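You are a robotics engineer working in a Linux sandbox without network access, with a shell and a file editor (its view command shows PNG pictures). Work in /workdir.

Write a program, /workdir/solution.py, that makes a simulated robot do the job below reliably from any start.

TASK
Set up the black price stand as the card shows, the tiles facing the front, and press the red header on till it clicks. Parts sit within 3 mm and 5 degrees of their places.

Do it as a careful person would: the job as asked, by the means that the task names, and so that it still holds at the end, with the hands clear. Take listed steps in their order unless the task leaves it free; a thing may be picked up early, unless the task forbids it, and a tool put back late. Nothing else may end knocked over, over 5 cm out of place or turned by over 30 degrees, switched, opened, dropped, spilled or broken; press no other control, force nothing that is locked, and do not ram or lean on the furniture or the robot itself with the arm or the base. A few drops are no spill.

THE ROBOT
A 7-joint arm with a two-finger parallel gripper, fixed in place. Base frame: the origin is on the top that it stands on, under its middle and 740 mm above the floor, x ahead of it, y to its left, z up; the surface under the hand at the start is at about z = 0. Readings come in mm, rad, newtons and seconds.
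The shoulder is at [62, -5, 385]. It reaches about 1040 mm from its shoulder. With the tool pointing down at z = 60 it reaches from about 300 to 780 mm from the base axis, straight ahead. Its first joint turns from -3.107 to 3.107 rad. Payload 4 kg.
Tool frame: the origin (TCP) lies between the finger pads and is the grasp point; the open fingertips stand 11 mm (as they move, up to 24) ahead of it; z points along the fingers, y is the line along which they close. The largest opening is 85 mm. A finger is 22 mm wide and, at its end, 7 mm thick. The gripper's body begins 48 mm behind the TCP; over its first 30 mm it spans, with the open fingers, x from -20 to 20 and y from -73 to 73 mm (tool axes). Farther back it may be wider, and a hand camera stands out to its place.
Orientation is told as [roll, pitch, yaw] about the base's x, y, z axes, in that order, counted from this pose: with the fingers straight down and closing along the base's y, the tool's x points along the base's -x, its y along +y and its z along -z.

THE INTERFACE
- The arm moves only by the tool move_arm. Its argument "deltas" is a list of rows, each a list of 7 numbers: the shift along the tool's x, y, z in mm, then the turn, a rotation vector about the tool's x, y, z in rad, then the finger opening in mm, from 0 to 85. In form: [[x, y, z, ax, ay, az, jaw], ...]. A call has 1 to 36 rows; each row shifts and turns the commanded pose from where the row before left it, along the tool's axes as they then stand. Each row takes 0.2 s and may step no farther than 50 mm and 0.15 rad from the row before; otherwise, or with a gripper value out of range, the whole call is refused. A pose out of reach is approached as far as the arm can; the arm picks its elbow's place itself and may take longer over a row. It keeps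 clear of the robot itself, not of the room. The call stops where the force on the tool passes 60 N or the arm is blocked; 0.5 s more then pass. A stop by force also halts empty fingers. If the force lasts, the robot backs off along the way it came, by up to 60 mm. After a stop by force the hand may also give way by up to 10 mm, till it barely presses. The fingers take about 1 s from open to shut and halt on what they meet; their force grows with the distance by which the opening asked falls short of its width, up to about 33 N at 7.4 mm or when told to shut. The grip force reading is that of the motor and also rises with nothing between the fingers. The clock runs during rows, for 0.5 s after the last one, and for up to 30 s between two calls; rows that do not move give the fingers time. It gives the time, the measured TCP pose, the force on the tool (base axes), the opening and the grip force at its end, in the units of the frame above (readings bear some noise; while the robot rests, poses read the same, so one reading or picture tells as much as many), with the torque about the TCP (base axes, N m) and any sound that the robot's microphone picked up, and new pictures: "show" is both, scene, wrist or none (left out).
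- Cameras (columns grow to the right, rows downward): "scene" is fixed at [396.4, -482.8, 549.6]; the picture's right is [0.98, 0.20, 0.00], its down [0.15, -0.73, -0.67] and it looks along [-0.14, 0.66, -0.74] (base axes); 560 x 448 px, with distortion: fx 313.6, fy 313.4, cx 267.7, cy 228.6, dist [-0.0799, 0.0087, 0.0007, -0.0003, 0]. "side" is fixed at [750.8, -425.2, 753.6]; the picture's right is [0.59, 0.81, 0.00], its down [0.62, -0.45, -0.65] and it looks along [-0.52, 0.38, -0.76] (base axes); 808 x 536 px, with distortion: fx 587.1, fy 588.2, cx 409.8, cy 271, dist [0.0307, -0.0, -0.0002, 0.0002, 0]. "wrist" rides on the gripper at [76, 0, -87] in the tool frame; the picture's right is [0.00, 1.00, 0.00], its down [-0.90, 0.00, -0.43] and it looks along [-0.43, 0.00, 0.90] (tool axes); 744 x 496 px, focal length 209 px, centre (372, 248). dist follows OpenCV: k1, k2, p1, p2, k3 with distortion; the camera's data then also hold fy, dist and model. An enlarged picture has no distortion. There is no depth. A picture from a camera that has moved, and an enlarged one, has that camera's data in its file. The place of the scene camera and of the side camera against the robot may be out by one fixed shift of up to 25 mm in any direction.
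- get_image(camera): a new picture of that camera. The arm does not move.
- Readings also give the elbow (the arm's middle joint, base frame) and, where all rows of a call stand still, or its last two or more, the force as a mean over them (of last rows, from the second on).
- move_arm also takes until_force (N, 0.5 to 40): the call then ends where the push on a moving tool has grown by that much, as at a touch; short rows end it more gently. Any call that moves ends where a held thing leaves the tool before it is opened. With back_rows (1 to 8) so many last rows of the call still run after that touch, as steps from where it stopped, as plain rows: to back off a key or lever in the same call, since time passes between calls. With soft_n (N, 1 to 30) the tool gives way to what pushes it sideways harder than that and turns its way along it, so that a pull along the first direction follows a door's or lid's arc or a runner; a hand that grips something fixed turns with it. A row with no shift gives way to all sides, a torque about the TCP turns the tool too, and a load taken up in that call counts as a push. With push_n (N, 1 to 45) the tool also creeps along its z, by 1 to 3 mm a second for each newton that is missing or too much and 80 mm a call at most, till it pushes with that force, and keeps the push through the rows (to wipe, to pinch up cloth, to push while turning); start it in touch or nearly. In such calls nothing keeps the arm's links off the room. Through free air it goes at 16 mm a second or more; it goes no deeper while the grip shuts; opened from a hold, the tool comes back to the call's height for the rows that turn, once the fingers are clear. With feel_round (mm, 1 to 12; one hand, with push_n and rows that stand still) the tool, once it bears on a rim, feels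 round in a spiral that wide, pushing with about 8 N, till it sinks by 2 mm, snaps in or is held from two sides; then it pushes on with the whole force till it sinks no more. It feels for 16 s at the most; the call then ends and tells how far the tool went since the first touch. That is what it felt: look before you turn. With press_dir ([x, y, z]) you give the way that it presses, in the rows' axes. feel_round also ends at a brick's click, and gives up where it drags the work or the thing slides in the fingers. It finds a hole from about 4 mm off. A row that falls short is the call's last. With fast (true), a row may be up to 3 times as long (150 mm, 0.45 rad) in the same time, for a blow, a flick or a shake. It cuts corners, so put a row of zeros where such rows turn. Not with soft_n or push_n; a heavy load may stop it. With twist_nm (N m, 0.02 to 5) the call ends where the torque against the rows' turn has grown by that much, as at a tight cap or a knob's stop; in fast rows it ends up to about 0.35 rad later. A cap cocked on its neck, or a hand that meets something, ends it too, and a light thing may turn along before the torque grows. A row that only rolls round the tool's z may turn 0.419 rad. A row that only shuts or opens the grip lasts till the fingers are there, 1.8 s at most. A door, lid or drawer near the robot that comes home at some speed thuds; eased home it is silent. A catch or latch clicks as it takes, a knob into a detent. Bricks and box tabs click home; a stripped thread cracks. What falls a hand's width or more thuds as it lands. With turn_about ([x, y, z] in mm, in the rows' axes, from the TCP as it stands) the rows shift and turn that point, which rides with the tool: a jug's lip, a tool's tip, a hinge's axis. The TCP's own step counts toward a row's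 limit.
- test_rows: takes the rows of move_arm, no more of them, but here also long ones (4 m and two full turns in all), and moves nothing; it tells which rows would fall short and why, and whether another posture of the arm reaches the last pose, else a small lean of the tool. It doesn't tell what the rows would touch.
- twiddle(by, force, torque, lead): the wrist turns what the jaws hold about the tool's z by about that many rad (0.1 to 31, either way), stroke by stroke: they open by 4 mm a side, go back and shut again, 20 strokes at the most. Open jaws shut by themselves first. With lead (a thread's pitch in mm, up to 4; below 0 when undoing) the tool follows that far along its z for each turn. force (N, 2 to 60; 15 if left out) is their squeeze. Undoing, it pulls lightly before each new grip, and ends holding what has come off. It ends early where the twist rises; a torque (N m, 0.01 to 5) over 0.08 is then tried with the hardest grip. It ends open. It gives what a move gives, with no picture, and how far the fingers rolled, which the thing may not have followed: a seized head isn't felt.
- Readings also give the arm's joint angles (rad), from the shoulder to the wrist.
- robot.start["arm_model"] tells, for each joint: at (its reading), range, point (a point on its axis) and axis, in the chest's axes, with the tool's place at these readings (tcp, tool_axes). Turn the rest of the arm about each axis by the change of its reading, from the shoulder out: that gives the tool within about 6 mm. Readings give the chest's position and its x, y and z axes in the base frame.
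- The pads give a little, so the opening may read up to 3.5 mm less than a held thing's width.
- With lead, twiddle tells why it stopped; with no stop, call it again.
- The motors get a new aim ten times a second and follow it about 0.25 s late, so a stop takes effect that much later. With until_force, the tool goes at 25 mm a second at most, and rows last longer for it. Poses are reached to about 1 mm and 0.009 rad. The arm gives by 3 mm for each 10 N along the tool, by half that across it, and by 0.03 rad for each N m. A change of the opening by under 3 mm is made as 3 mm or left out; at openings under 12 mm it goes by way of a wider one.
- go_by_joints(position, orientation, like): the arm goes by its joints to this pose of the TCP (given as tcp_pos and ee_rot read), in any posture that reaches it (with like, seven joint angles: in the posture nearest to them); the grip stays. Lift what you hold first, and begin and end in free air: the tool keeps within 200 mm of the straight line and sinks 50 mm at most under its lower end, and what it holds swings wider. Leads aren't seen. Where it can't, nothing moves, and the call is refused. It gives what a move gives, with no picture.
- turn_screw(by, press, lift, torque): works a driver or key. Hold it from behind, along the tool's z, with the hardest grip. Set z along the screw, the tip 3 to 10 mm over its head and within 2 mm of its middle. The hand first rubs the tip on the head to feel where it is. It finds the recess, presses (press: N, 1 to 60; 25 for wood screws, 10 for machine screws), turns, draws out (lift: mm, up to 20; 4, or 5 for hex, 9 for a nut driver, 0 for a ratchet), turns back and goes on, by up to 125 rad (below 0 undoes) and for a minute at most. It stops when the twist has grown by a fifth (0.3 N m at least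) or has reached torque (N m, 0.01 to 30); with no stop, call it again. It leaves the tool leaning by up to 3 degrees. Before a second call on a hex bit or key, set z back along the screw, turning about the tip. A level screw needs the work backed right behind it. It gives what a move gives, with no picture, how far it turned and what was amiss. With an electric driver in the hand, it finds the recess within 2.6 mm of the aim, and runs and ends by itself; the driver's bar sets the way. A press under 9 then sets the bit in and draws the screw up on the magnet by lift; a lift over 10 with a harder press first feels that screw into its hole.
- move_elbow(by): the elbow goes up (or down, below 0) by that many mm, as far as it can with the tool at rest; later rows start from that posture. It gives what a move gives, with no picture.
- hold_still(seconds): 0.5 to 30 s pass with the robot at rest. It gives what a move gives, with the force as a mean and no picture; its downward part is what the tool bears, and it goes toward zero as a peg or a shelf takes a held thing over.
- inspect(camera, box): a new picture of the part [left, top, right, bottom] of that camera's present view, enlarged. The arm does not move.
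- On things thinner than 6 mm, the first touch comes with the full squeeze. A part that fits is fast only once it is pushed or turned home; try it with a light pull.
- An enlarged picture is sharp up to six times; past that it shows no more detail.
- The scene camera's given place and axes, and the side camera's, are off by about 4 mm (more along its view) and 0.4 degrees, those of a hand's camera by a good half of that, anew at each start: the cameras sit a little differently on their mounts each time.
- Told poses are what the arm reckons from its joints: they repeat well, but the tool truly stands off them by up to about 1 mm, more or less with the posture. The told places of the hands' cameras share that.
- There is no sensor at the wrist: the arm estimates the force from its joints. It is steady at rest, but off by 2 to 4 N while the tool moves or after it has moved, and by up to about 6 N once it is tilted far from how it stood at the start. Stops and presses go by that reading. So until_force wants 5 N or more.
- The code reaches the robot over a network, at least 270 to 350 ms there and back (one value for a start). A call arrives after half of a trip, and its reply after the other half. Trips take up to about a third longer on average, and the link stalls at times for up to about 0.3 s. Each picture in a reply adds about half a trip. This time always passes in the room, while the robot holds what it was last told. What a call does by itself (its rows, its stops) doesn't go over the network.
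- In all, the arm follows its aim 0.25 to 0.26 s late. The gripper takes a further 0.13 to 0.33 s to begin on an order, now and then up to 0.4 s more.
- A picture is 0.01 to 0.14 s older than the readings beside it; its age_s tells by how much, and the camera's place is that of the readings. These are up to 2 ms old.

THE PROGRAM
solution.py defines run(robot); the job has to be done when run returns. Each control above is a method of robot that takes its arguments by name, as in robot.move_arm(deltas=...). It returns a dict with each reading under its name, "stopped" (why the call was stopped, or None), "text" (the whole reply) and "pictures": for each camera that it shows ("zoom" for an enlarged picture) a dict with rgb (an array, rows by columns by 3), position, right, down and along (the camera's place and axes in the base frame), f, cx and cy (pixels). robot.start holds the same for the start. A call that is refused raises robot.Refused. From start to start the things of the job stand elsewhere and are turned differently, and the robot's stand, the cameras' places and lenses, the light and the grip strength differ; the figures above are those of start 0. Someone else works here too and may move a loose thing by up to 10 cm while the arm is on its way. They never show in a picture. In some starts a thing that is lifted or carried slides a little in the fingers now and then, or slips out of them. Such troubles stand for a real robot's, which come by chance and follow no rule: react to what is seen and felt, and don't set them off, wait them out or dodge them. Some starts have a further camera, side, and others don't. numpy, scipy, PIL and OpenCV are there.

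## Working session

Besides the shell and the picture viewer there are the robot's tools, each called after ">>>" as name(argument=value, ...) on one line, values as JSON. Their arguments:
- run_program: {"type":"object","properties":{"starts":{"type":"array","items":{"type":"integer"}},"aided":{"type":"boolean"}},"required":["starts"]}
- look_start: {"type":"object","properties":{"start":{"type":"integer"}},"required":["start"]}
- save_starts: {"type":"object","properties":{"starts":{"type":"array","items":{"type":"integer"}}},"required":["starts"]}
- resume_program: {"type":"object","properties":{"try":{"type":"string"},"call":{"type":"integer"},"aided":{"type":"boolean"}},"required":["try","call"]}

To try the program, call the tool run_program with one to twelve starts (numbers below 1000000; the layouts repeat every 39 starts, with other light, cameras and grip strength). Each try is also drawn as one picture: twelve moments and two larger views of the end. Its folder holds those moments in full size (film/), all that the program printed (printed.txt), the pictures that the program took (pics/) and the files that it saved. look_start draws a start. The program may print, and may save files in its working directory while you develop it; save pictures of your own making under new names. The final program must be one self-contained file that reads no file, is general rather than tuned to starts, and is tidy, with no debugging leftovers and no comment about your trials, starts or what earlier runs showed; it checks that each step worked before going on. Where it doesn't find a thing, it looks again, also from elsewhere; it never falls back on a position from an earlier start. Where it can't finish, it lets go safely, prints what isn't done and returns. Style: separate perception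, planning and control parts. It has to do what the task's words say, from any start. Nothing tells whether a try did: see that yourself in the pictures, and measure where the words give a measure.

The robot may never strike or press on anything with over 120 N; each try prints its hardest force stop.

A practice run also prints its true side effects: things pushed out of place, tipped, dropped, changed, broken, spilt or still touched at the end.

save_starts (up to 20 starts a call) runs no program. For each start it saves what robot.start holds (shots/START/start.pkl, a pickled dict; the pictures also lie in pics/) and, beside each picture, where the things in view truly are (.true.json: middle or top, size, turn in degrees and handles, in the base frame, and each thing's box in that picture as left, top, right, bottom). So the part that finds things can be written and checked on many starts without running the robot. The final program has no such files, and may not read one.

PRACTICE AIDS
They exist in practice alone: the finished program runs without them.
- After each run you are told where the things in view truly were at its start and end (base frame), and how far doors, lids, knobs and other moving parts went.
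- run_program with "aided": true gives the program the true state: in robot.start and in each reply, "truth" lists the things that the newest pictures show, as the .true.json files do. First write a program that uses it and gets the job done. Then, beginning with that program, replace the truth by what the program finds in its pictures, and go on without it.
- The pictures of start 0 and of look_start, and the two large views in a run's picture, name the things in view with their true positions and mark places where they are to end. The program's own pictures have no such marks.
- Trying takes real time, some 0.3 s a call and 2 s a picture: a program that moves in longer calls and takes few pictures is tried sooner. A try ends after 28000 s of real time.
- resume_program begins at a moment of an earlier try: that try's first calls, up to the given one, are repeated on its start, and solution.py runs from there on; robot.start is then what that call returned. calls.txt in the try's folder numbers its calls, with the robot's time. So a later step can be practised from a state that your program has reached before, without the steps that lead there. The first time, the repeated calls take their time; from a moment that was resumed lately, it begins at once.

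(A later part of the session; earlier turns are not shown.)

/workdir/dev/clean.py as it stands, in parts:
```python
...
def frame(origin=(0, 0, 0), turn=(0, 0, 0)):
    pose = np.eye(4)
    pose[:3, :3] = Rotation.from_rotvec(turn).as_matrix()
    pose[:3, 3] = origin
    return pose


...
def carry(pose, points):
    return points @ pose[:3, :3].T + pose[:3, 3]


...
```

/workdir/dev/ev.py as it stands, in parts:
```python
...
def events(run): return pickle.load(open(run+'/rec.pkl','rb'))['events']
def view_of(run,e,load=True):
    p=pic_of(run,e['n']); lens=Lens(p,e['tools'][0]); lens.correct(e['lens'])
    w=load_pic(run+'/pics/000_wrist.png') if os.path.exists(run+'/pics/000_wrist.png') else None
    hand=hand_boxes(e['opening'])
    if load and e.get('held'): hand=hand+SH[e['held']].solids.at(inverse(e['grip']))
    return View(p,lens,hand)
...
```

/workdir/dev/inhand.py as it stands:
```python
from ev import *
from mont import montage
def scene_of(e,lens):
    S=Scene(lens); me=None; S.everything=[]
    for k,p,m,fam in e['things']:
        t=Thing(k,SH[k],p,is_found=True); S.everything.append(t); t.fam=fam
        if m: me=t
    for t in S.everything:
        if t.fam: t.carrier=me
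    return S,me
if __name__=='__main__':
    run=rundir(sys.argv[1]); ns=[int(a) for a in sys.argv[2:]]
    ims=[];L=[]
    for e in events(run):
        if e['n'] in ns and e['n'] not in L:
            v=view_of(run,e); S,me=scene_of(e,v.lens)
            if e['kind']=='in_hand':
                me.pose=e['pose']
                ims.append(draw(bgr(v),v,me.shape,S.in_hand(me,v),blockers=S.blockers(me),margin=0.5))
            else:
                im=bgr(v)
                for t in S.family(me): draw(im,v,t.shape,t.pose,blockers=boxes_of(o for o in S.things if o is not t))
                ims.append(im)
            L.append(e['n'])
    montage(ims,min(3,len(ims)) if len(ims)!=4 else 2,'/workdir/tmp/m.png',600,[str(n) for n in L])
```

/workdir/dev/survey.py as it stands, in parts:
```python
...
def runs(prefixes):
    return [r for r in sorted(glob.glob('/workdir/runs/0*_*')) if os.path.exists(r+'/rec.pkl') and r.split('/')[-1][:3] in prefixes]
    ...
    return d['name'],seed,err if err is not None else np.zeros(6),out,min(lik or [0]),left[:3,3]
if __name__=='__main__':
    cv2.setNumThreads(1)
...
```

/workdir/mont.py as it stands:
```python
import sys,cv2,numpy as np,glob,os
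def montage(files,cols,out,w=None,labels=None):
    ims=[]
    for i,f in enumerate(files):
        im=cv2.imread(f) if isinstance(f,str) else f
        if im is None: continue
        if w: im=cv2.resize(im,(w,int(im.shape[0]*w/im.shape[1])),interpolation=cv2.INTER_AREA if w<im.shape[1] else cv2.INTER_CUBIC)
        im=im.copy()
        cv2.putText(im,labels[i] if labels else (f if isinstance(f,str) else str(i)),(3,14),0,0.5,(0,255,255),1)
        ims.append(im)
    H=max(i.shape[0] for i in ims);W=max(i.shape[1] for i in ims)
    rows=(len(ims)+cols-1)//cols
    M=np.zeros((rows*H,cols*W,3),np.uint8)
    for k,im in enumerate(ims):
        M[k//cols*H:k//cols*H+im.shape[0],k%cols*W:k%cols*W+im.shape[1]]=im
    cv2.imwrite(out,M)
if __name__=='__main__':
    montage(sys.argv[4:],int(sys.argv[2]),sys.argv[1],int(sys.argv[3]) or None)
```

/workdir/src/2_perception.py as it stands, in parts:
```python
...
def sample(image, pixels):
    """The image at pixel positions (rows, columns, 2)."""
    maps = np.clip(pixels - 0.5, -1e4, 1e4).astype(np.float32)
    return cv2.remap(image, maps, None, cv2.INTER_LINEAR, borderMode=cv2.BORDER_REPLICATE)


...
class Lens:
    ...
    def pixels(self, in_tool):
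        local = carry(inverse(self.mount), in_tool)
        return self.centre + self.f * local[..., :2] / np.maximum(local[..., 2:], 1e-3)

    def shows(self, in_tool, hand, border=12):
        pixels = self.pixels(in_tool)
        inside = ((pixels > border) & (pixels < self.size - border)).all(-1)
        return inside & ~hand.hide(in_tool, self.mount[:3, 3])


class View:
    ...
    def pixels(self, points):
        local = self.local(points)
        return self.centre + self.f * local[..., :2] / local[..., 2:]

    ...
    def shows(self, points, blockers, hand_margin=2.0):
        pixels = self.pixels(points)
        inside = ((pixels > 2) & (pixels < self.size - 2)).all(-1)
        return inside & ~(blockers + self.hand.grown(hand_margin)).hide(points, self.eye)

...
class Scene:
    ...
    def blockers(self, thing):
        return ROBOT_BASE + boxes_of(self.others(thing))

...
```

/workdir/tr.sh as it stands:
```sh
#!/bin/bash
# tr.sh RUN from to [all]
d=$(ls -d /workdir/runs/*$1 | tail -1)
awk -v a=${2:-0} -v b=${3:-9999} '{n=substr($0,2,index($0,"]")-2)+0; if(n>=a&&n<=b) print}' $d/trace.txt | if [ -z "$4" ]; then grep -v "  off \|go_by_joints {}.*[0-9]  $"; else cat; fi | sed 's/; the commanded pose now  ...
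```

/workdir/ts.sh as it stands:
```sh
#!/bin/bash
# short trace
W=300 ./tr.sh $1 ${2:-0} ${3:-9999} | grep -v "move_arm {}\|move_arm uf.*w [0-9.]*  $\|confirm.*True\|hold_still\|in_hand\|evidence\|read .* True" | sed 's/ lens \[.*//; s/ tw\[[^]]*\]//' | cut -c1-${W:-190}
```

View /workdir/tmp/m.png

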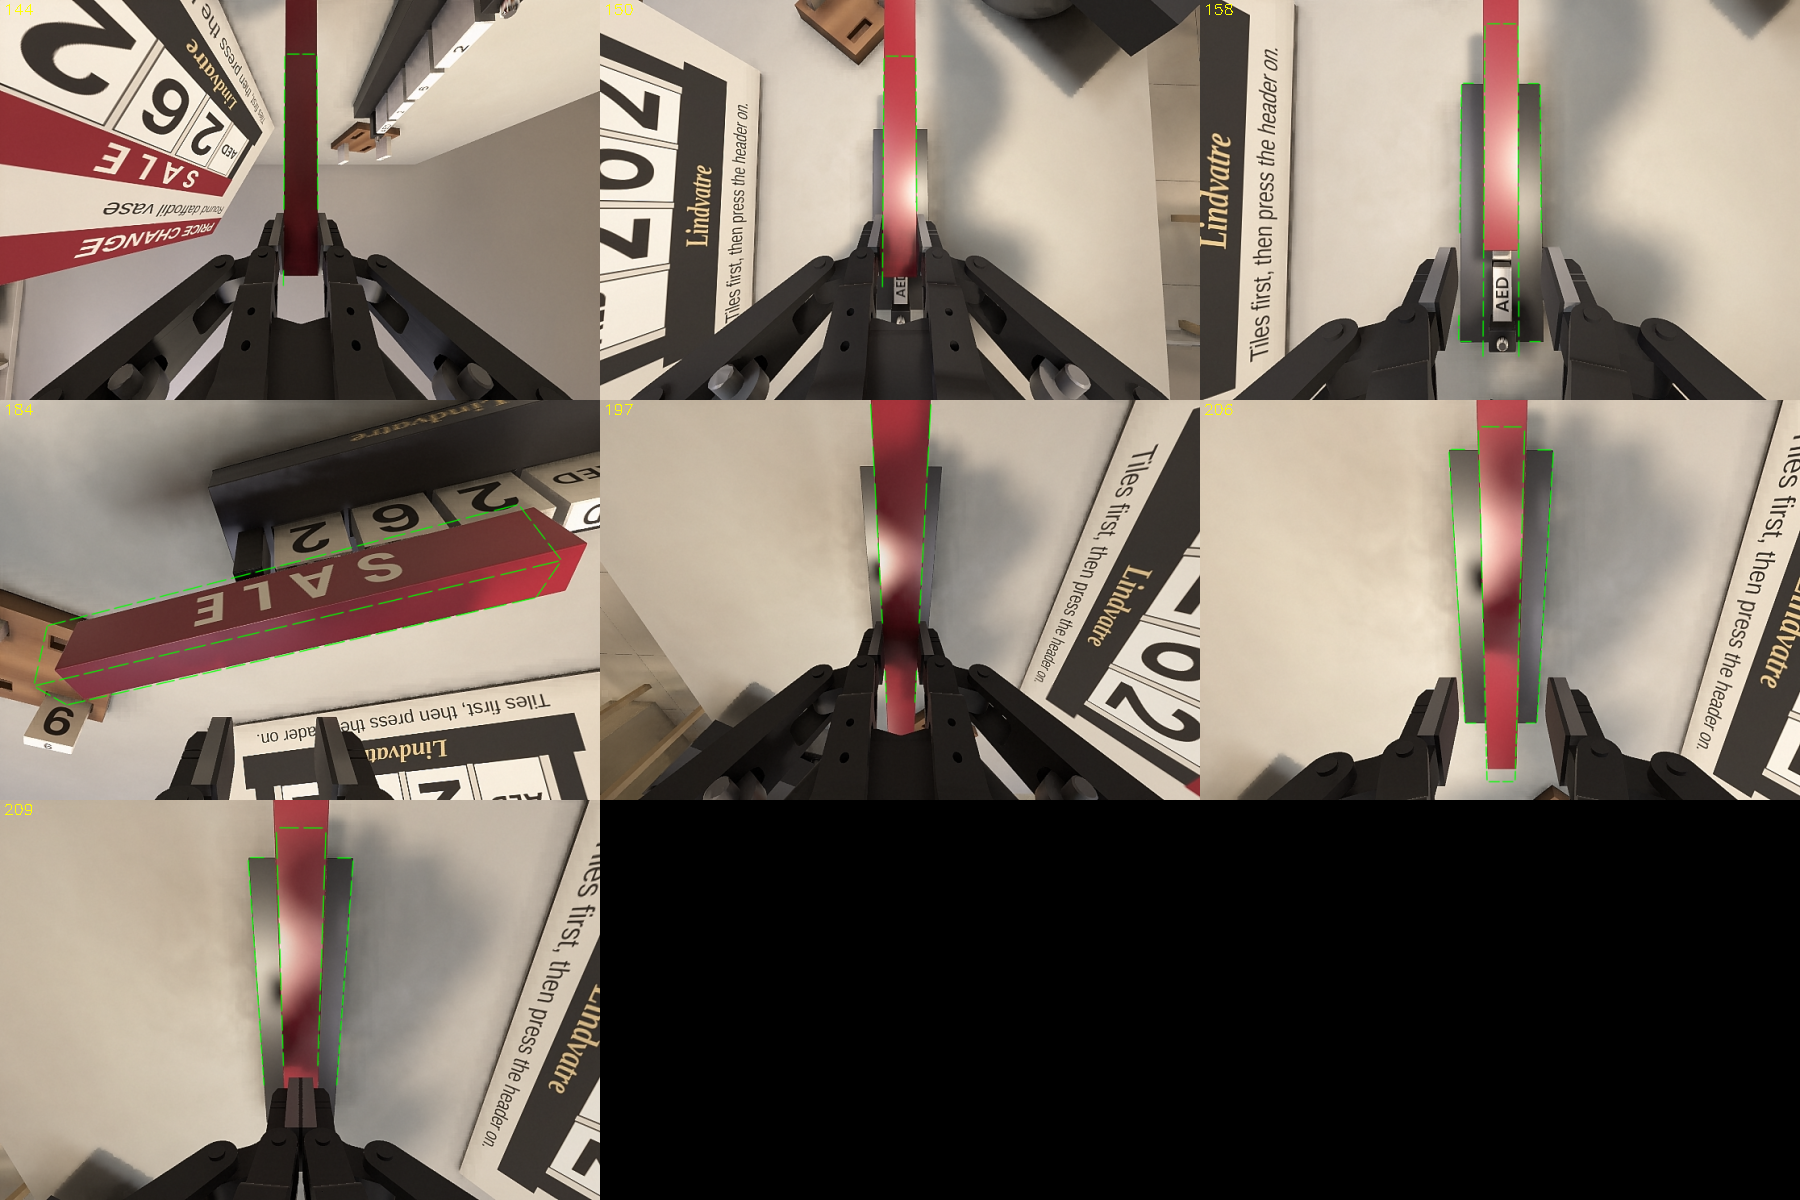

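```bash
cd /workdir && ./ts.sh 023_start33 0 50 | head -40; python3 - <<'E'
import sys; sys.path.insert(0,'dev')
from ev import *
last=None
for e in events('runs/023_start33'):
    for t in e['truth'] or []:
        if 'header' in t['name'] and (t['centre'],t.get('tilt'))!=last and e['n']<120: last=(t['centre'],t.get('tilt')); print(e['n'],t['centre'],t['yaw'],t.get('tilt'))
E
python3 -c "
from PIL import Image
import glob
fs=sorted(glob.glob('runs/023_start33/film/*'))[:3]+['runs/023_start33/pics/000_scene.png']
print(fs)
W=Image.new('RGB',(800*2,600*2))
for i,f in enumerate(fs): W.paste(Image.open(f).convert('RGB').resize((800,600)),(800*(i%2),600*(i//2)))
W.save('tmp/m.png')
"
```

```text
[  7] candidates card (665.2 -54.0 0.0 y-132.2 t0.0)
[  9] settle card True (657.6 -44.8 0.1 y-131.7 t0.7) m0.90/119 err[0.4 -8.2 -132.9 y0.3 tilt0]
[  9] candidates tile holder (615.6 393.0 -0.0 y30.0 t0.0) (267.5 -127.6 -0.0 y4.8 t0.0) (604.6 371.7 0.0 y29.3 t0.0) (267.5 -128.6 0.0 y-94.4 t0.0)
[ 13] settle tile holder True (610.2 385.1 0.0 y28.7 t0.3) m0.99/355 err[-0.2 0.0 -0.0 y-0.3 tilt0]
[ 13] candidates tile holder (270.4 -120.6 -0.0 y6.3 t0.0) (265.8 -128.7 -0.0 y-83.3 t0.0) (246.5 -123.3 -0.0 y6.7 t0.0) (295.9 -117.2 -0.0 y7.6 t0.0)
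[ 19] settle tile holder True (270.1 -120.2 -0.0 y6.2 t0.0) m0.99/380 err[-0.2 -0.8 -0.0 y0.2 tilt0]
[ 19] candidates header (482.2 18.2 11.0 y57.9 t90.0)
[ 23] settle header True (482.1 17.9 11.1 y57.8 t90.0) m1.00/134 err[-0.0 -0.1 0.1 y-0.2 tilt90]
[ 23] candidates stand (446.3 169.3 -0.0 y47.3 t0.0)
[ 27] settle stand True (446.5 169.3 0.1 y47.1 t0.0) m0.94/288 err[-0.5 0.1 0.1 y0.1 tilt0]
[ 27] likeness [[0.97, -0.07, -0.15], [1.0, 0.99, 0.48], [0.99, 0.62, 0.61], [0.99, 0.99, 0.48]]
[ 27] move tile (238.6 -163.9 39.0 y-173.8 t0.0) -> (399.5 118.7 43.1 y-132.9 t0.0) cost 3.0 w14 lean 15/15 grip [-5.56  0.   20.75]
[ 36]   put tile (240.0 -164.3 134.8 y-173.9 t0.1) -> (399.5 118.7 43.1 y-132.9 t0.0) cost 1.6 w14 lean 15/15 grip [-6.23 -0.41 20.53]
[ 45]     move_arm uf10.0} [403.7 123.5  70.3] F [-0.8  1.   2.6] w 14.1 STOP stopped in row 17: touch 
[ 48] move tile (302.3 -77.0 39.0 y-173.6 t0.1) -> (431.1 152.8 42.6 y-132.8 t0.0) cost 2.4 w14 lean 15/15 grip [-5.56  0.   20.75]
9 [482.0, 18.0, 11.0] 58.0 90
['runs/023_start33/film/00_0s.png', 'runs/023_start33/film/01_36s.png', 'runs/023_start33/film/02_64s.png', 'runs/023_start33/pics/000_scene.png']
```

View /workdir/tmp/m.png

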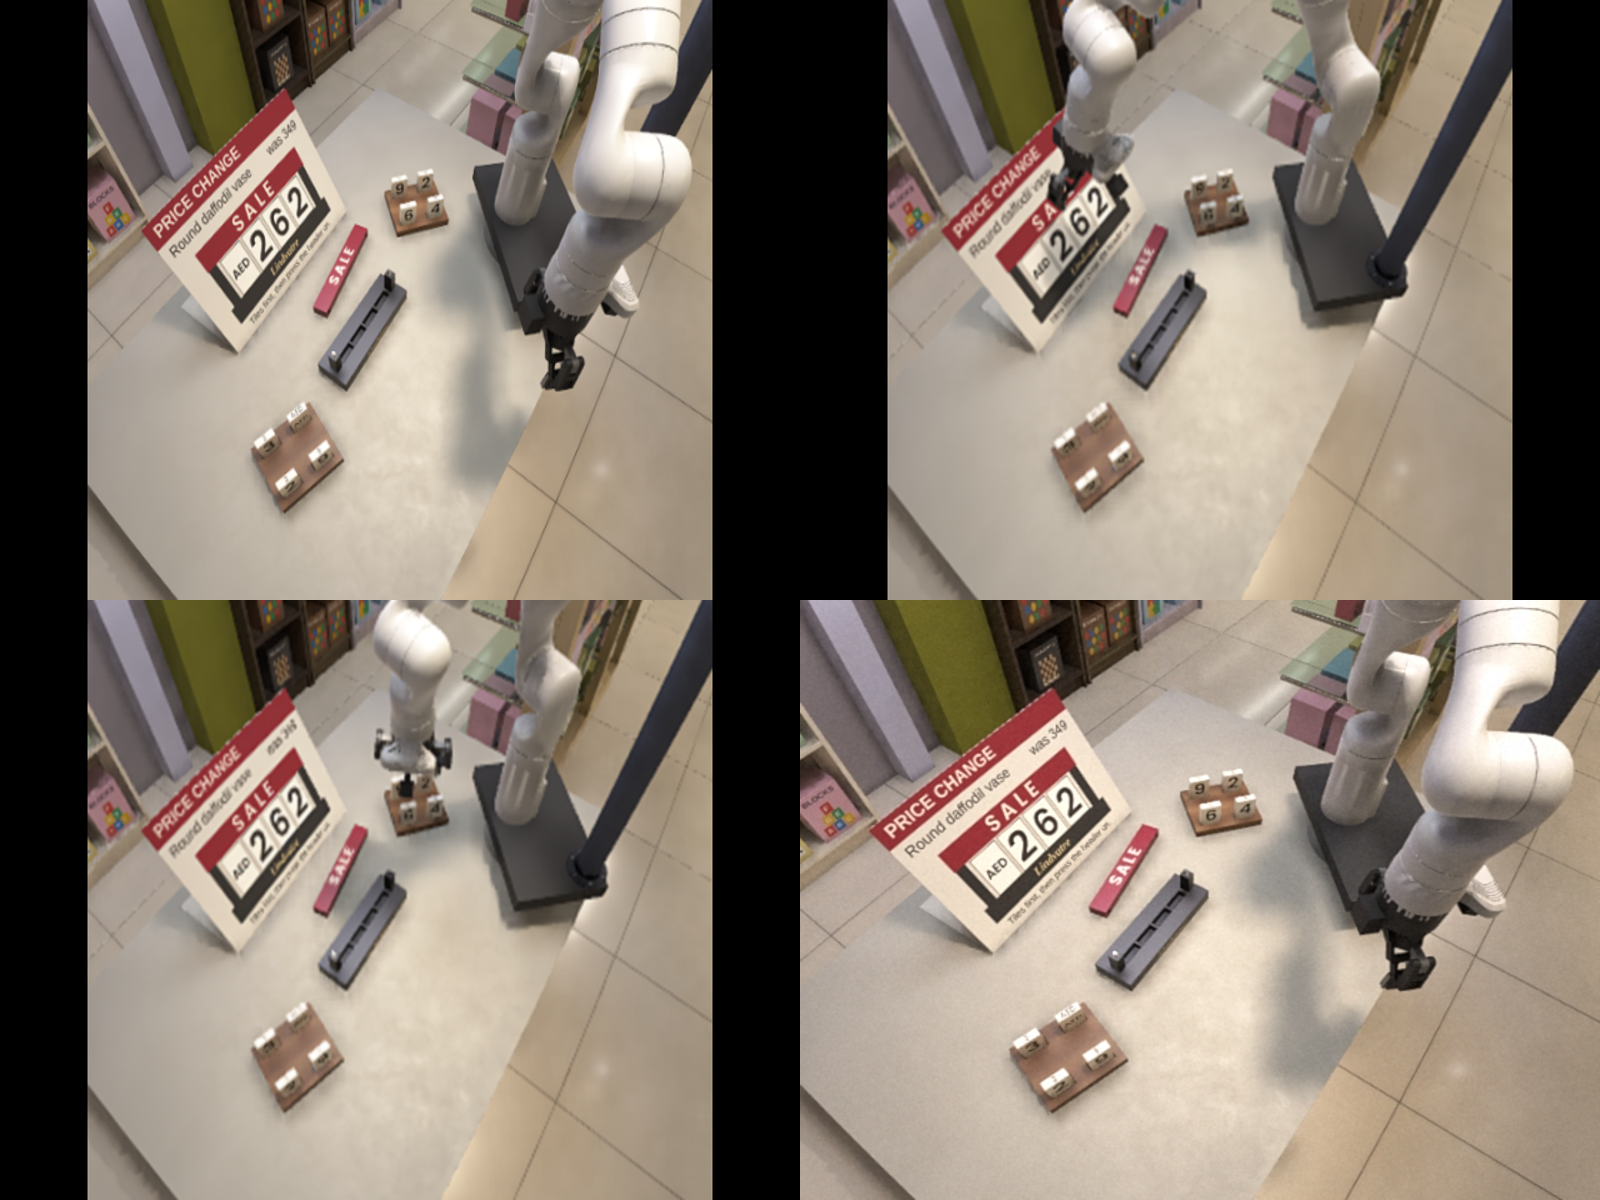

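```bash
cd /workdir/dev && cat > t_red.py <<'E'
from survey import *
import matplotlib; matplotlib.use('Agg')
E
python3 -c "import matplotlib" ; cat > t_red.py <<'E'
from survey import *
def cases(run):
    for e in events(run):
        if e['shape']=='header' and e['kind'] in('confirm','in_hand','settle') and e['truth']:
            ts=[t for t in e['truth'] if 'header' in t['name']]
            if not ts: continue
            d=(np.array(ts[0]['centre'])-e['pose'][:3,3])@e['pose'][:3,:3]
            yield e,d
if __name__=='__main__':
    rows=[]
    for run in runs(sys.argv[1].split(',')):
        for e,d in cases(run):
            if np.abs(d[1:]).max()>3: continue
            v=view_of(run,e); S,me=scene_of(e,v.lens)
            pose=e['pose']@frame(d*X)
            pts=carry(pose,np.arange(-200,200.)[:,None]*X)
            rgb=sample(v.rgb,v.pixels(pts)[None])[0]; ok=v.shows(pts,S.blockers(me))
            rows.append((rgb,ok))
    print(len(rows))
    rgb=np.array([r[0] for r in rows]); ok=np.array([r[1] for r in rows])
    r,g,b=np.moveaxis(rgb,2,0); m=r-2*g+b
    t=np.abs(np.arange(-200,200))[None]
    for name,mm in(('m',m),('m/',100*m/(r+40)),('r-g',r-g)):
        print(name,'in',np.percentile(mm[ok&(t<110)],[0.5,2,5,10,25,50]),'out',np.percentile(mm[ok&(t>160)],[25,50,75,90,95,98,99.5]))
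    im=np.hstack([np.where(ok[...,None],rgb,[0,0,255]),np.where(ok[...,None],np.repeat(np.clip(m*4+64,0,255)[...,None],3,2),[0,0,255])])[...,::-1].astype(np.uint8)
    cv2.imwrite('/workdir/tmp/m.png',cv2.resize(im,None,fx=2,fy=3,interpolation=cv2.INTER_NEAREST))
E
OMP_NUM_THREADS=1 python3 t_red.py 020,022,023
```

```text
341
m in [-7.06 -0.97  8.95 30.42 47.78 64.75] out [ -0.14   3.07   8.25  12.3   20.04  34.25 128.65]
m/ in [-2.96 -0.4   4.04 22.5  33.82 42.33] out [-0.08  1.55  4.46  8.34  9.92 20.16 56.05]
r-g in [-0.41  4.95 15.65 29.61 45.65 60.97] out [  2.37   7.94  17.33  34.26  40.08  45.14 115.28]Traceback (most recent call last):
  File "<string>", line 1, in <module>
    import matplotlib
ModuleNotFoundError: No module named 'matplotlib'
```

View /workdir/tmp/m.png

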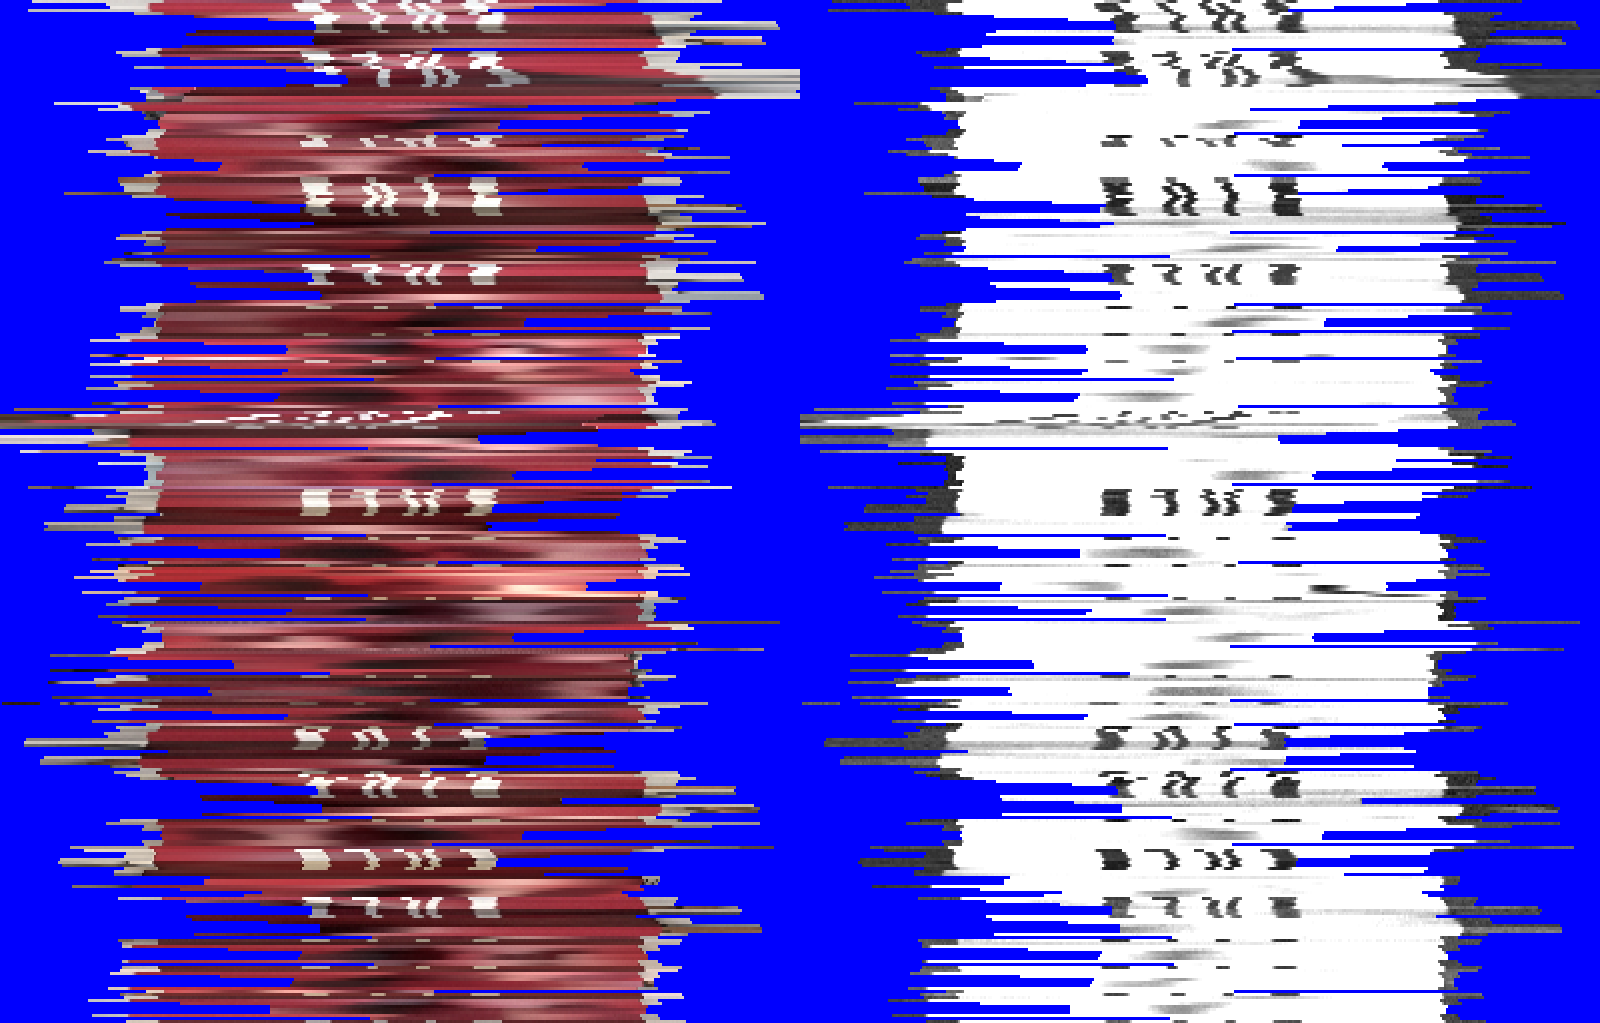

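```bash
cd /workdir && for r in 023_start27 023_start37; do n=$(grep "RECOVER the tile did not" runs/$r/trace.txt | head -1 | sed 's/^\[ *\([0-9]*\)\].*/\1/'); echo == $r $n; W=200 ./tr.sh $r $((n-16)) $((n+14)); done
```

```text
== 023_start27 133
[118] confirm tile holder True (510.6 288.3 0.4 y48.3 t0.1) m0.99/135 tw[ 0.57  0.22  0.44 -0.03  0.06 -0.26] err[0.1 0.9 0.4 y0.3 tilt0]
[118] confirm tile True (516.6 235.1 39.5 y-132.0 t0.1) m1.00/26 tw[ 0.12  0.24  0.    0.    0.   -0.26] err[-0.5 0.4 0.5 y0.0 tilt0]
[119]     move_arm uf10.0} [516.2 234.4  90.8] F [-0.1  2.5  1.3] w 29.6  
[120] confirm tile holder True (510.5 288.0 0.4 y48.2 t0.1) m0.99/127 tw[-0.1  -0.26  0.43 -0.03  0.06 -0.08] err[0.4 1.0 0.4 y0.2 tilt0]
[120] confirm tile True (516.6 234.9 39.5 y-132.2 t0.1) m0.96/26 tw[ 0.09  0.12  0.    0.    0.   -0.16] err[-0.3 0.5 0.5 y-0.2 tilt0]
[121]     move_arm uf10.0} [516.7 234.8  60.9] F [-1.   0.7  0.2] w 29.6  
[122]     move_arm {} [516.8 234.7  61. ] F [-0.8  0.7  0.3] w 14.1  
[123]     move_arm uf15.0} [516.6 234.6 156.4] F [ 1.2  1.1 -1.5] w 14.1  
[124] in_hand tile moved [-0.09  0.5   0.67] 0.1 wide: m1.00/24 tw[ 0.08  0.02 -0.03  0.02  0.46 -0.  ] err[0.5 0.5 0.5 y-0.2 tilt0]
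[124]   put tile (516.6 234.6 134.9 y-132.2 t0.1) -> (374.6 85.4 42.6 y-135.5 t0.1) cost 1.1 w14 lean 0/0 grip [ 0.37 -0.13 20.49]
[127] confirm stand True (325.0 37.0 0.0 y-135.7 t0.1) m0.98/52 tw[-0.43 -0.09  0.02  0.03 -0.07 -0.17] err[1.4 -0.1 0.0 y-0.7 tilt0]
[128] in_hand tile moved [-0.1  -0.12  0.19] 0.1 wide: m1.00/24 tw[ 0.28 -0.01 -0.14  0.03  0.41 -0.  ] err[-0.3 0.6 1.7 y-0.5 tilt0]
[129]     move_arm uf15.0} [373.9  84.8  85.2] F [ 0.9 -1.4 -0.8] w 14.1  
[130] confirm stand True (324.9 37.3 -0.1 y-135.7 t0.0) m1.00/44 tw[-0.09  0.3  -0.07  0.   -0.05  0.02] err[1.3 -0.3 -0.1 y-0.7 tilt0]
[131] in_hand tile moved [ -0.03   0.05 -14.62] 0.0 wide: m1.00/8 tw[ 3.2  -0.36  4.02 -0.03  2.3  -0.03] err[0.1 0.6 -13.8 y-0.5 tilt0]
[132]     move_arm uf15.0} [373.8  85.7  98. ] F [ 0.1 -0.6 -0.8] w 14.1  
[133]     move_arm uf10.0} [374.2  85.9  65.7] F [ 1.7  1.9 -0.1] w 14.1  
[133] RECOVER the tile did not come to rest in its place
[134]     move_arm uf20} [374.   85.5 125.7] F [ 1.5  3.  -3.4] w 14.1  
[135]     move_arm uf20} [373.6  85.6 150.5] F [ 0.6  1.9 -2. ] w 14.1  
[137] in_hand tile moved [-0.34 -0.19  9.56] 5.5 wide: m0.92/24 tw[ 0.19 -0.03 -7.58  0.   -5.53 -0.  ] err[0.1 0.2 -3.6 y-0.5 tilt0]
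[137]   put tile (374.0 85.3 114.8 y-135.5 t0.0) -> (374.2 85.6 43.0 y-135.7 t0.0) cost 2.5 w14 lean 5/5 grip [ 3.22 -0.11 25.19]
[139] confirm stand True (324.9 37.5 -0.2 y-135.8 t0.1) m0.96/52 tw[-0.01  0.12 -0.22  0.05 -0.02 -0.13] err[1.2 -0.4 -0.2 y-0.8 tilt0]
[140] in_hand tile moved [ 0.83 -0.    4.72] 5.9 wide: m0.96/24 tw[-0.76  0.    1.48  0.02  5.82  0.  ] err[-0.1 0.7 1.2 y0.3 tilt5]
[141]     move_arm uf15.0} [373.9  85.   85.8] F [1.7 0.8 2.3] w 14.1  
[142] confirm stand True (325.1 36.9 -0.2 y-135.4 t0.0) m1.00/44 tw[ 0.21 -0.53 -0.22  0.01 -0.04  0.41] err[1.4 0.1 -0.2 y-0.4 tilt0]
[143] in_hand tile moved [-0.06 -0.03  0.  ] 0.0 wide: m1.00/16 tw[ 0.45 -0.02 -2.77  0.03 -1.95 -0.  ] err[-0.1 0.3 1.7 y0.1 tilt0]
[144]     move_arm uf15.0} [374.   85.3  83.1] F [2.2 0.2 1.2] w 14.1  
[145]     move_arm uf10.0} [374.3  85.8  64.9] F [ 2.3 -0.1  1.2] w 14.1 STOP stopped in row 17: touch 
[146]     move_arm {} [373.6  84.9  65.2] F [ 1.4  0.2 -0.2] w 29.6  
[147]     move_arm uf10.0} [373.5  85.3 140.2] F [ 0.3  0.8 -2.2] w 29.6  
== 023_start37 108
[ 92] confirm tile holder True (673.6 -213.8 0.1 y-8.2 t0.1) m0.99/113 tw[ 0.39 -0.19  0.07 -0.04 -0.12  0.05] err[-0.6 -0.3 0.1 y-0.2 tilt0]
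[ 92] confirm tile True (714.6 -179.3 39.1 y171.7 t0.1) m1.00/26 tw[-0.35  0.04  0.   -0.    0.   -0.07] err[0.4 0.4 0.1 y-0.3 tilt0]
[ 93]     move_arm uf10.0} [ 714.4 -179.1   90.1] F [ 0.4 -2.2  1.5] w 29.6  
[ 94] confirm tile holder True (673.3 -213.8 0.3 y-8.2 t0.1) m0.99/105 tw[-0.29  0.07  0.31 -0.03 -0.09  0.03] err[-0.3 -0.3 0.3 y-0.2 tilt0]
[ 94] confirm tile True (714.4 -179.3 39.4 y171.7 t0.1) m1.00/26 tw[ 0.09 -0.01  0.01 -0.   -0.    0.03] err[0.6 0.4 0.4 y-0.3 tilt0]
[ 95]     move_arm uf10.0} [ 714.6 -178.8   60.6] F [ 0.3 -2.7  0.1] w 29.6  
[ 96]     move_arm {} [ 714.6 -178.8   61. ] F [ 0.3 -2.9  0.3] w 14.0  
[ 97]     move_arm uf15.0} [ 714.6 -179.2  156.6] F [ 0.9 -2.   0.8] w 14.0  
[ 98] in_hand tile moved [0.01 0.05 0.65] 0.1 wide: m1.00/24 tw[-0.08  0.    0.1   0.    0.48 -0.  ] err[0.5 0.4 1.6 y0.5 tilt0]
[ 98]   put tile (714.4 -179.2 135.0 y171.5 t0.2) -> (422.9 -148.4 42.9 y-12.1 t0.0) cost 0.1 w14 lean 0/0 grip [-0.26 -0.1  21.04]
[101] confirm stand True (445.1 -153.2 0.1 y-12.2 t0.0) m0.98/100 tw[-0.29  0.06  0.12 -0.01  0.02 -0.01] err[0.1 -0.1 0.1 y-0.2 tilt0]
[102] in_hand tile moved [0.1  0.02 0.36] 0.1 wide: m0.92/24 tw[ 0.37  0.01 -0.83  0.01 -0.15 -0.  ] err[0.5 0.6 1.0 y-0.2 tilt0]
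[103]     move_arm uf15.0} [ 422.6 -148.3   85.4] F [ 0.8 -0.8  0.5] w 14.0  
[104] confirm stand True (445.6 -153.1 0.1 y-12.1 t0.0) m0.99/67 tw[ 0.5   0.03  0.06 -0.01  0.    0.  ] err[0.6 0.0 0.1 y-0.1 tilt0]
[105] in_hand tile moved [0.   0.14 6.35] 0.2 wide: m1.00/14 tw[ 0.85  0.22  3.57  0.03 -1.29  0.01] err[1.4 0.5 6.8 y-0.4 tilt0]
[106]     move_arm uf15.0} [ 422.8 -148.1   78. ] F [-0.6 -2.1  1.9] w 14.0  
[107]     move_arm uf10.0} [ 423.  -148.7   65.3] F [ 0.6 -1.4  4. ] w 14.0 STOP stopped in row 13: touch 
[108]     move_arm {'push_n': 10.0, 'feel_round': 4, 'press_dir': [0.0019999986666669333, 0.0019999946666709335, 0.9999960000053332]} [ 423.6 -147.5   65.1] F [-5.5 -4.   7. ] w 14.0  
[108] RECOVER the tile did not come to rest in its place
[109]     move_arm uf20} [ 426.9 -146.4  122.6] F [-0.6 -2.3 -1.2] w 14.0  
[110]     move_arm uf20} [ 426.7 -146.5  147.8] F [-0.6 -0.7  0.9] w 14.0  
[112] in_hand tile moved [ 0.03 -0.18 -6.21] 0.1 wide: m1.00/24 tw[-0.04  0.01  0.15  0.05  0.23 -0.  ] err[1.1 0.3 1.3 y-0.1 tilt0]
[112]   put tile (427.2 -145.8 132.5 y-12.1 t0.4) -> (423.1 -148.3 43.1 y-12.1 t0.0) cost 0.3 w14 lean 0/0 grip [-0.19 -0.18 20.81]
[114] confirm stand True (445.5 -152.4 0.1 y-12.7 t0.0) m0.98/100 tw[-0.05  0.75  0.11  0.03  0.01 -0.58] err[0.4 0.7 0.1 y0.3 tilt0]
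[115] in_hand tile moved [0.1  0.02 0.1 ] 0.1 wide: m0.92/24 tw[ 0.52 -0.   -0.97  0.03 -0.19 -0.01] err[0.7 0.8 0.9 y-0.1 tilt0]
[116]     move_arm uf15.0} [ 423.  -147.9   85.5] F [ 0.2 -0.5  1.5] w 14.0  
[117] confirm stand True (446.1 -152.7 0.1 y-12.7 t0.1) m1.00/64 tw[ 0.56 -0.32  0.09  0.06 -0.01  0.05] err[1.0 0.5 0.1 y0.3 tilt0]
[118] in_hand tile moved [ 0.11 -0.01  0.51] 0.1 wide: m1.00/14 tw[ 0.66 -0.   -0.88  0.01 -0.13 -0.01] err[1.6 0.6 1.3 y-0.6 tilt0]
[119]     move_arm uf15.0} [ 422.7 -147.9   83.5] F [-1.7 -0.6 -0.2] w 14.0  
[120]     move_arm uf10.0} [ 423.  -148.    65.1] F [ 0.8 -1.6  1.8] w 14.0 STOP stopped in row 17: touch 
[121]     move_arm {} [ 423. -148.   65.] F [ 0.8 -1.6  1.3] w 29.6  
[122]     move_arm uf10.0} [ 423.2 -147.6  140.6] F [ 1.1 -1.7  0.3] w 29.6  
```

```bash
cd /workdir && for r in 023_start31 022_start21 022_start23; do grep -h "confirm header False\|settle header" runs/$r/trace.txt | cut -c1-170; echo; done
```

```text
[ 21] settle header True (195.5 390.9 11.0 y74.9 t90.0) m1.00/134 tw[ 0.37 -0.33  0.04  0.    0.   -0.04] err[-0.1 0.5 0.0 y-0.1 tilt90] lens [-0.97  0.72 -7.87] [0.15 0.
[113] confirm header False (195.5 390.9 11.0 y74.9 t90.0) m0.32/37 tw[ 3.75 -0.84  0.01  0.    0.    0.27] err[66.6 -39.6 0.0 y-0.1 tilt90]
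[126] settle header True (250.9 445.6 11.0 y75.3 t90.0) m0.98/132 tw[ 0.13 -0.09  0.04  0.    0.   -0.05] err[-0.6 -0.2 0.0 y0.3 tilt90] lens [-0.83  0.43 -8.15] [ 0.08  

[ 24] settle header True (431.6 -286.5 11.0 y-13.7 t90.0) m1.00/134 tw[ 0.44 -0.63  0.02 -0.    0.   -0.06] err[0.4 0.6 0.0 y0.3 tilt90] lens [-0.75 -0.46 -2.43] [ 0.21 -
[138] confirm header False (431.4 -286.5 10.7 y-13.6 t90.0) m0.27/33 tw[-2.64  0.52  0.08  0.    0.01  0.01] err[68.9 -18.4 -0.3 y0.4 tilt90]
[151] settle header True (369.2 -251.4 11.0 y-14.0 t90.0) m1.00/134 tw[-0.11 -0.12 -0.04 -0.    0.   -0.16] err[0.1 0.7 -0.0 y-0.0 tilt90] lens [-0.26 -0.87 -2.42] [ 0.14

[ 21] settle header True (406.5 142.4 18.1 y48.4 t0.0) m1.00/134 tw[ 0.01  0.02  0.09  0.   -0.    0.01] err[-0.1 -0.8 0.1 y0.4 tilt0] lens [ 0.06 -1.36  1.12] [ 0.03  0.
[124] confirm header False (406.9 142.5 18.5 y48.4 t0.0) m0.35/34 tw[-2.34  2.24  0.02 -0.   -0.   -2.07] err[66.4 -37.5 0.5 y-0.6 tilt0]
[138] settle header True (335.6 116.8 18.0 y48.6 t0.0) m1.00/134 tw[-0.04 -0.36 -0.01  0.   -0.   -0.08] err[0.2 -0.6 -0.0 y-0.4 tilt0] lens [-0.   -2.3   0.63] [-0.16  0
```

```bash
cd /workdir/dev && OMP_NUM_THREADS=1 python3 inhand.py 023_start27 128 131 137 && cp ../tmp/m.png ../tmp/a.png && OMP_NUM_THREADS=1 python3 inhand.py 023_start37 102 105 118 && python3 -c "
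import cv2,numpy as np
a=cv2.imread('../tmp/a.png');b=cv2.imread('../tmp/m.png');cv2.imwrite('../tmp/m.png',np.vstack([a,b]))"; cat t_hand4.py
```

```text
from ev import *
data=pickle.load(open('../tmp/hand_scan3.pkl','rb'))
for name,n,shape,true,out in data:
    r=out['c']; o=[]
    for off in (0,-8,-12,8):
        rel=r[:,0]-off
        m=(rel>=-8)&(rel<=20)
        k=np.argmax((r[:,3]-0.005*np.abs(r[:,1]-off))[m]); o.append((round(r[m][k,1]-true),round(r[m][k,2],2),round(r[m][k,3],2)))
    if max(abs(a[0]) for a in o)>4: print(name,n,shape,round(true,1),[tuple(map(float,a)) for a in o])
```

View /workdir/tmp/m.png

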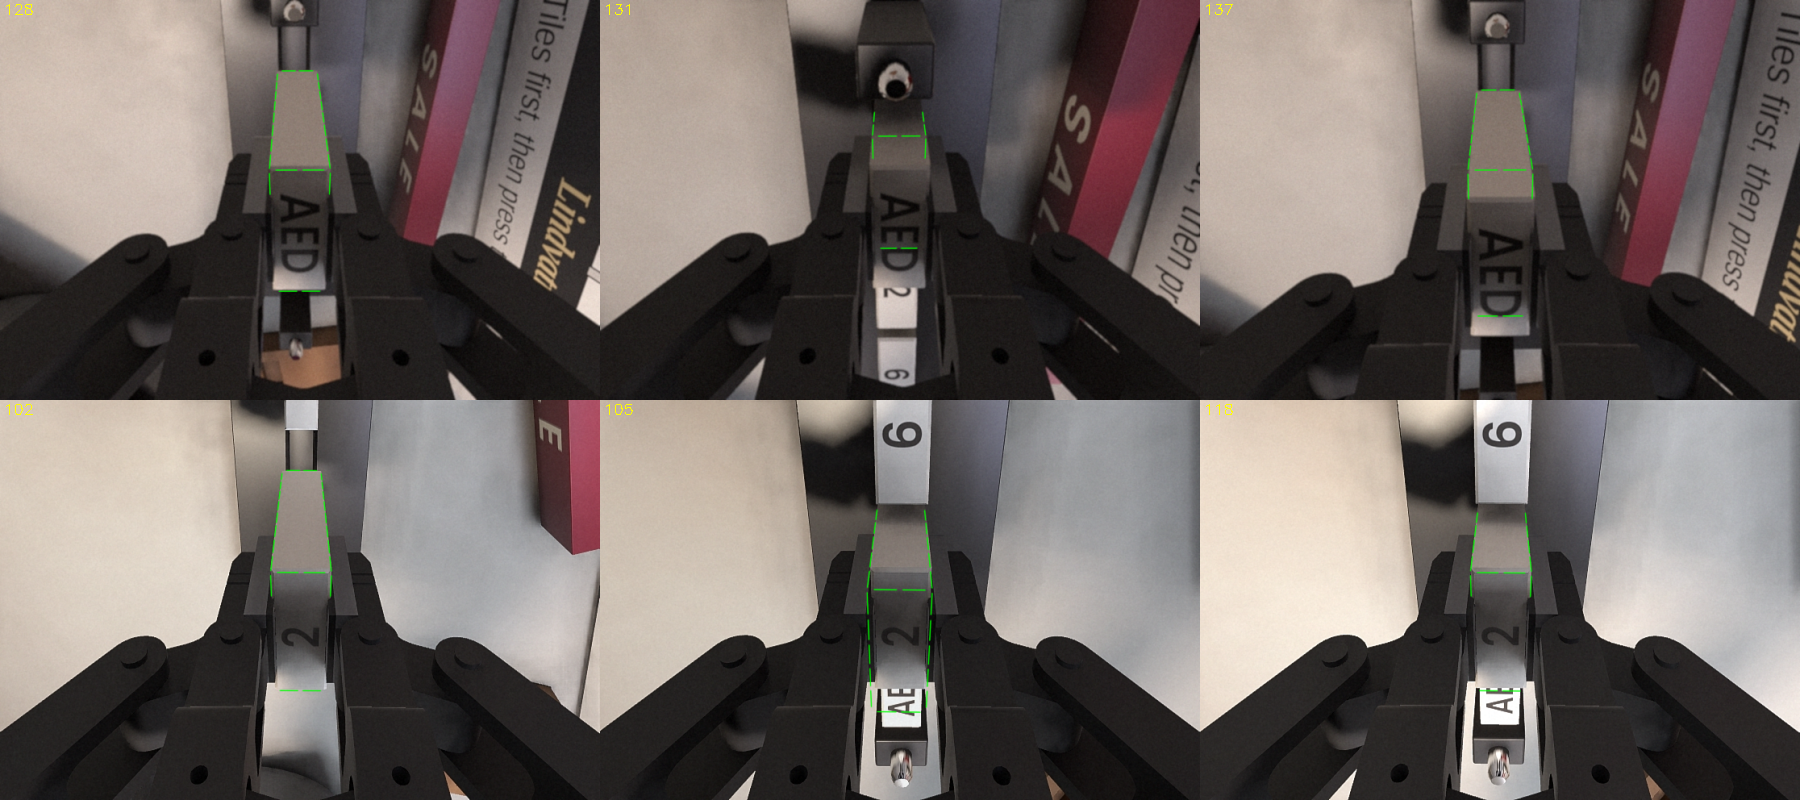

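```bash
cd /workdir && python3 - <<'E'
import re,glob,collections,numpy as np
C=collections.defaultdict(list)
for f in sorted(glob.glob('runs/02[0-3]_*/trace.txt')):
    k=0
    for l in open(f):
        if re.search(r'\] move |RECOVER',l): k=0
        m=re.search(r'\[ *(\d+)\] in_hand (\w+) moved \[(.*?)\] (\S+) .*err\[(\S+) (\S+) (\S+) y',l)
        if m:
            e=np.array([float(m.group(i)) for i in (5,6,7)]); mv=np.array(m.group(3).split(),float)
            C[m.group(2),min(k,2)].append((f[5:16],int(m.group(1)),e,mv)); k+=1
for key in sorted(C):
    v=C[key]; print(key,len(v),'real/false moves >3:',sum(np.linalg.norm(x[3])>3 for x in v))
    for x in v:
        if np.linalg.norm(x[2])>3.2 or np.linalg.norm(x[3])>3: print('     ',x[0],x[1],'err',x[2],'moved',x[3], '  <<<' if np.linalg.norm(x[2])>3.2 else '')
E
```

```text
('header', 0) 43 real/false moves >3: 1
      020_start13 407 err [ 4.2  0.9 -0.1] moved [-0.02 -0.79  0.16]   <<<
      023_start33 144 err [ 0.1  0.2 79.5] moved [-4.62  0.19  0.  ]   <<<
      023_start33 193 err [-7.4 -0.5  1.2] moved [-0.03 -0.06  0.34]   <<<
('header', 1) 40 real/false moves >3: 4
      020_start13 410 err [3.9 0.8 1.1] moved [-0.01 -0.06  1.31]   <<<
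      020_start2/ 440 err [ 1.6 -0.6 -1.3] moved [4.14 0.19 0.29] 
      020_start2/ 460 err [-2.  -0.6  2.2] moved [ 0.07 -0.09 -8.58] 
      022_start17 240 err [-0.6  0.6  0.9] moved [-0.   -0.33 -3.17] 
      023_start33 150 err [80.   0.2  0.4] moved [-0.    0.16  0.58]   <<<
      023_start33 197 err [-7.4 -0.5 -1.7] moved [-0.01 -0.2  -7.17]   <<<
('header', 2) 39 real/false moves >3: 1
      020_start13 359 err [-0.9  1.6  1.3] moved [-0.15 -0.23  3.68] 
      023_start33 153 err [79.5  0.5  0.9] moved [-0.    0.16  0.24]   <<<
      023_start33 200 err [-7.3 -0.2 -0.9] moved [-0.   -0.14 -0.09]   <<<
('tile', 0) 148 real/false moves >3: 9
      020_start2/ 125 err [-1.  -0.3  0.2] moved [ 2.79 -0.02 -9.03] 
      022_start19 101 err [-0.3  0.2  0.7] moved [ 0.22 -0.6  -6.52] 
      022_start20 34 err [ 0.3 -0.3  0.3] moved [ -0.3   -0.55 -10.55] 
      022_start20 135 err [ 0.8 -0.2  1.2] moved [ 4.88 -0.32  0.48] 
      022_start21 57 err [-0.8  0.2 -0.9] moved [-0.1   0.07 -3.56] 
      023_start27 37 err [0.3 0.8 4.6] moved [0.17 0.02 3.88]   <<<
      023_start27 137 err [ 0.1  0.2 -3.6] moved [-0.34 -0.19  9.56]   <<<
      023_start35 97 err [-0.4  0.7  9.5] moved [0.03 0.31 8.54]   <<<
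      023_start37 112 err [1.1 0.3 1.3] moved [ 0.03 -0.18 -6.21] 
('tile', 1) 134 real/false moves >3: 12
      020_start2/ 214 err [ 31.5  54.9 132.2] moved [-0.2  -0.32  7.63]   <<<
      020_start2/ 310 err [-0.7  0.2  2.6] moved [-0.24  0.02 -5.94] 
      020_start4/ 107 err [-0.3 -0.5  0.1] moved [-0.09  0.1  -5.54] 
      020_start4/ 152 err [-0.9 -6.2 -1.2] moved [-0.75 -2.82 -1.27]   <<<
      022_start17 175 err [-0.9  0.5  3.4] moved [-0.09  0.05  1.62]   <<<
      022_start19 168 err [-0.1  0.6  0.5] moved [-0.03  0.13 -3.55] 
      022_start20 39 err [-134.3   36.9  115.3] moved [0. 0. 0.]   <<<
      022_start21 40 err [-1.3 -0.5  0.2] moved [-0.07  0.16 -6.02] 
      022_start21 123 err [-0.7  0.3  1.4] moved [-0.18 -0.11 -3.58] 
      022_start22 109 err [2.2 1.  2.3] moved [ 0.05 -0.05  1.28]   <<<
      022_start24 81 err [-1.5 -1.1  2.3] moved [ 0.17 -0.01 -4.05] 
      023_start27 41 err [-0.1  0.7  4.7] moved [-0.13  0.03  0.13]   <<<
      023_start27 140 err [-0.1  0.7  1.2] moved [ 0.83 -0.    4.72] 
      023_start33 40 err [-1.5 -0.3  0.5] moved [-0.04  0.05 -5.35] 
      023_start33 61 err [-1.8  0.2  0.4] moved [-0.04  0.18 -4.16] 
      023_start35 101 err [-0.3  1.  -0.1] moved [-0.3  -0.25 -9.12] 
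('tile', 2) 131 real/false moves >3: 4
      020_start16 112 err [ 0.9 -0.1  4.4] moved [-0.18  0.02  3.59]   <<<
      020_start16 206 err [ 1.1 -0.1  3.8] moved [0.1  0.17 2.89]   <<<
      020_start2/ 265 err [ 0.8 -0.1  3.2] moved [ 0.05 -0.1   2.16]   <<<
      020_start4/ 154 err [-0.1 -6.1  1.3] moved [-0.08  0.25  2.23]   <<<
      020_start4/ 220 err [-1.8 -0.9  2. ] moved [-1.01 -0.09 -4.77] 
      022_start17 220 err [-0.1  1.1  3.6] moved [-0.19  0.02  2.67]   <<<
      022_start22 70 err [2.  1.  3.6] moved [0.25 0.11 2.1 ]   <<<
      023_start27 43 err [-0.8  1.1  5. ] moved [-0.34 -0.22  0.56]   <<<
      023_start27 131 err [  0.1   0.6 -13.8] moved [ -0.03   0.05 -14.62]   <<<
      023_start37 105 err [1.4 0.5 6.8] moved [0.   0.14 6.35]   <<<
```

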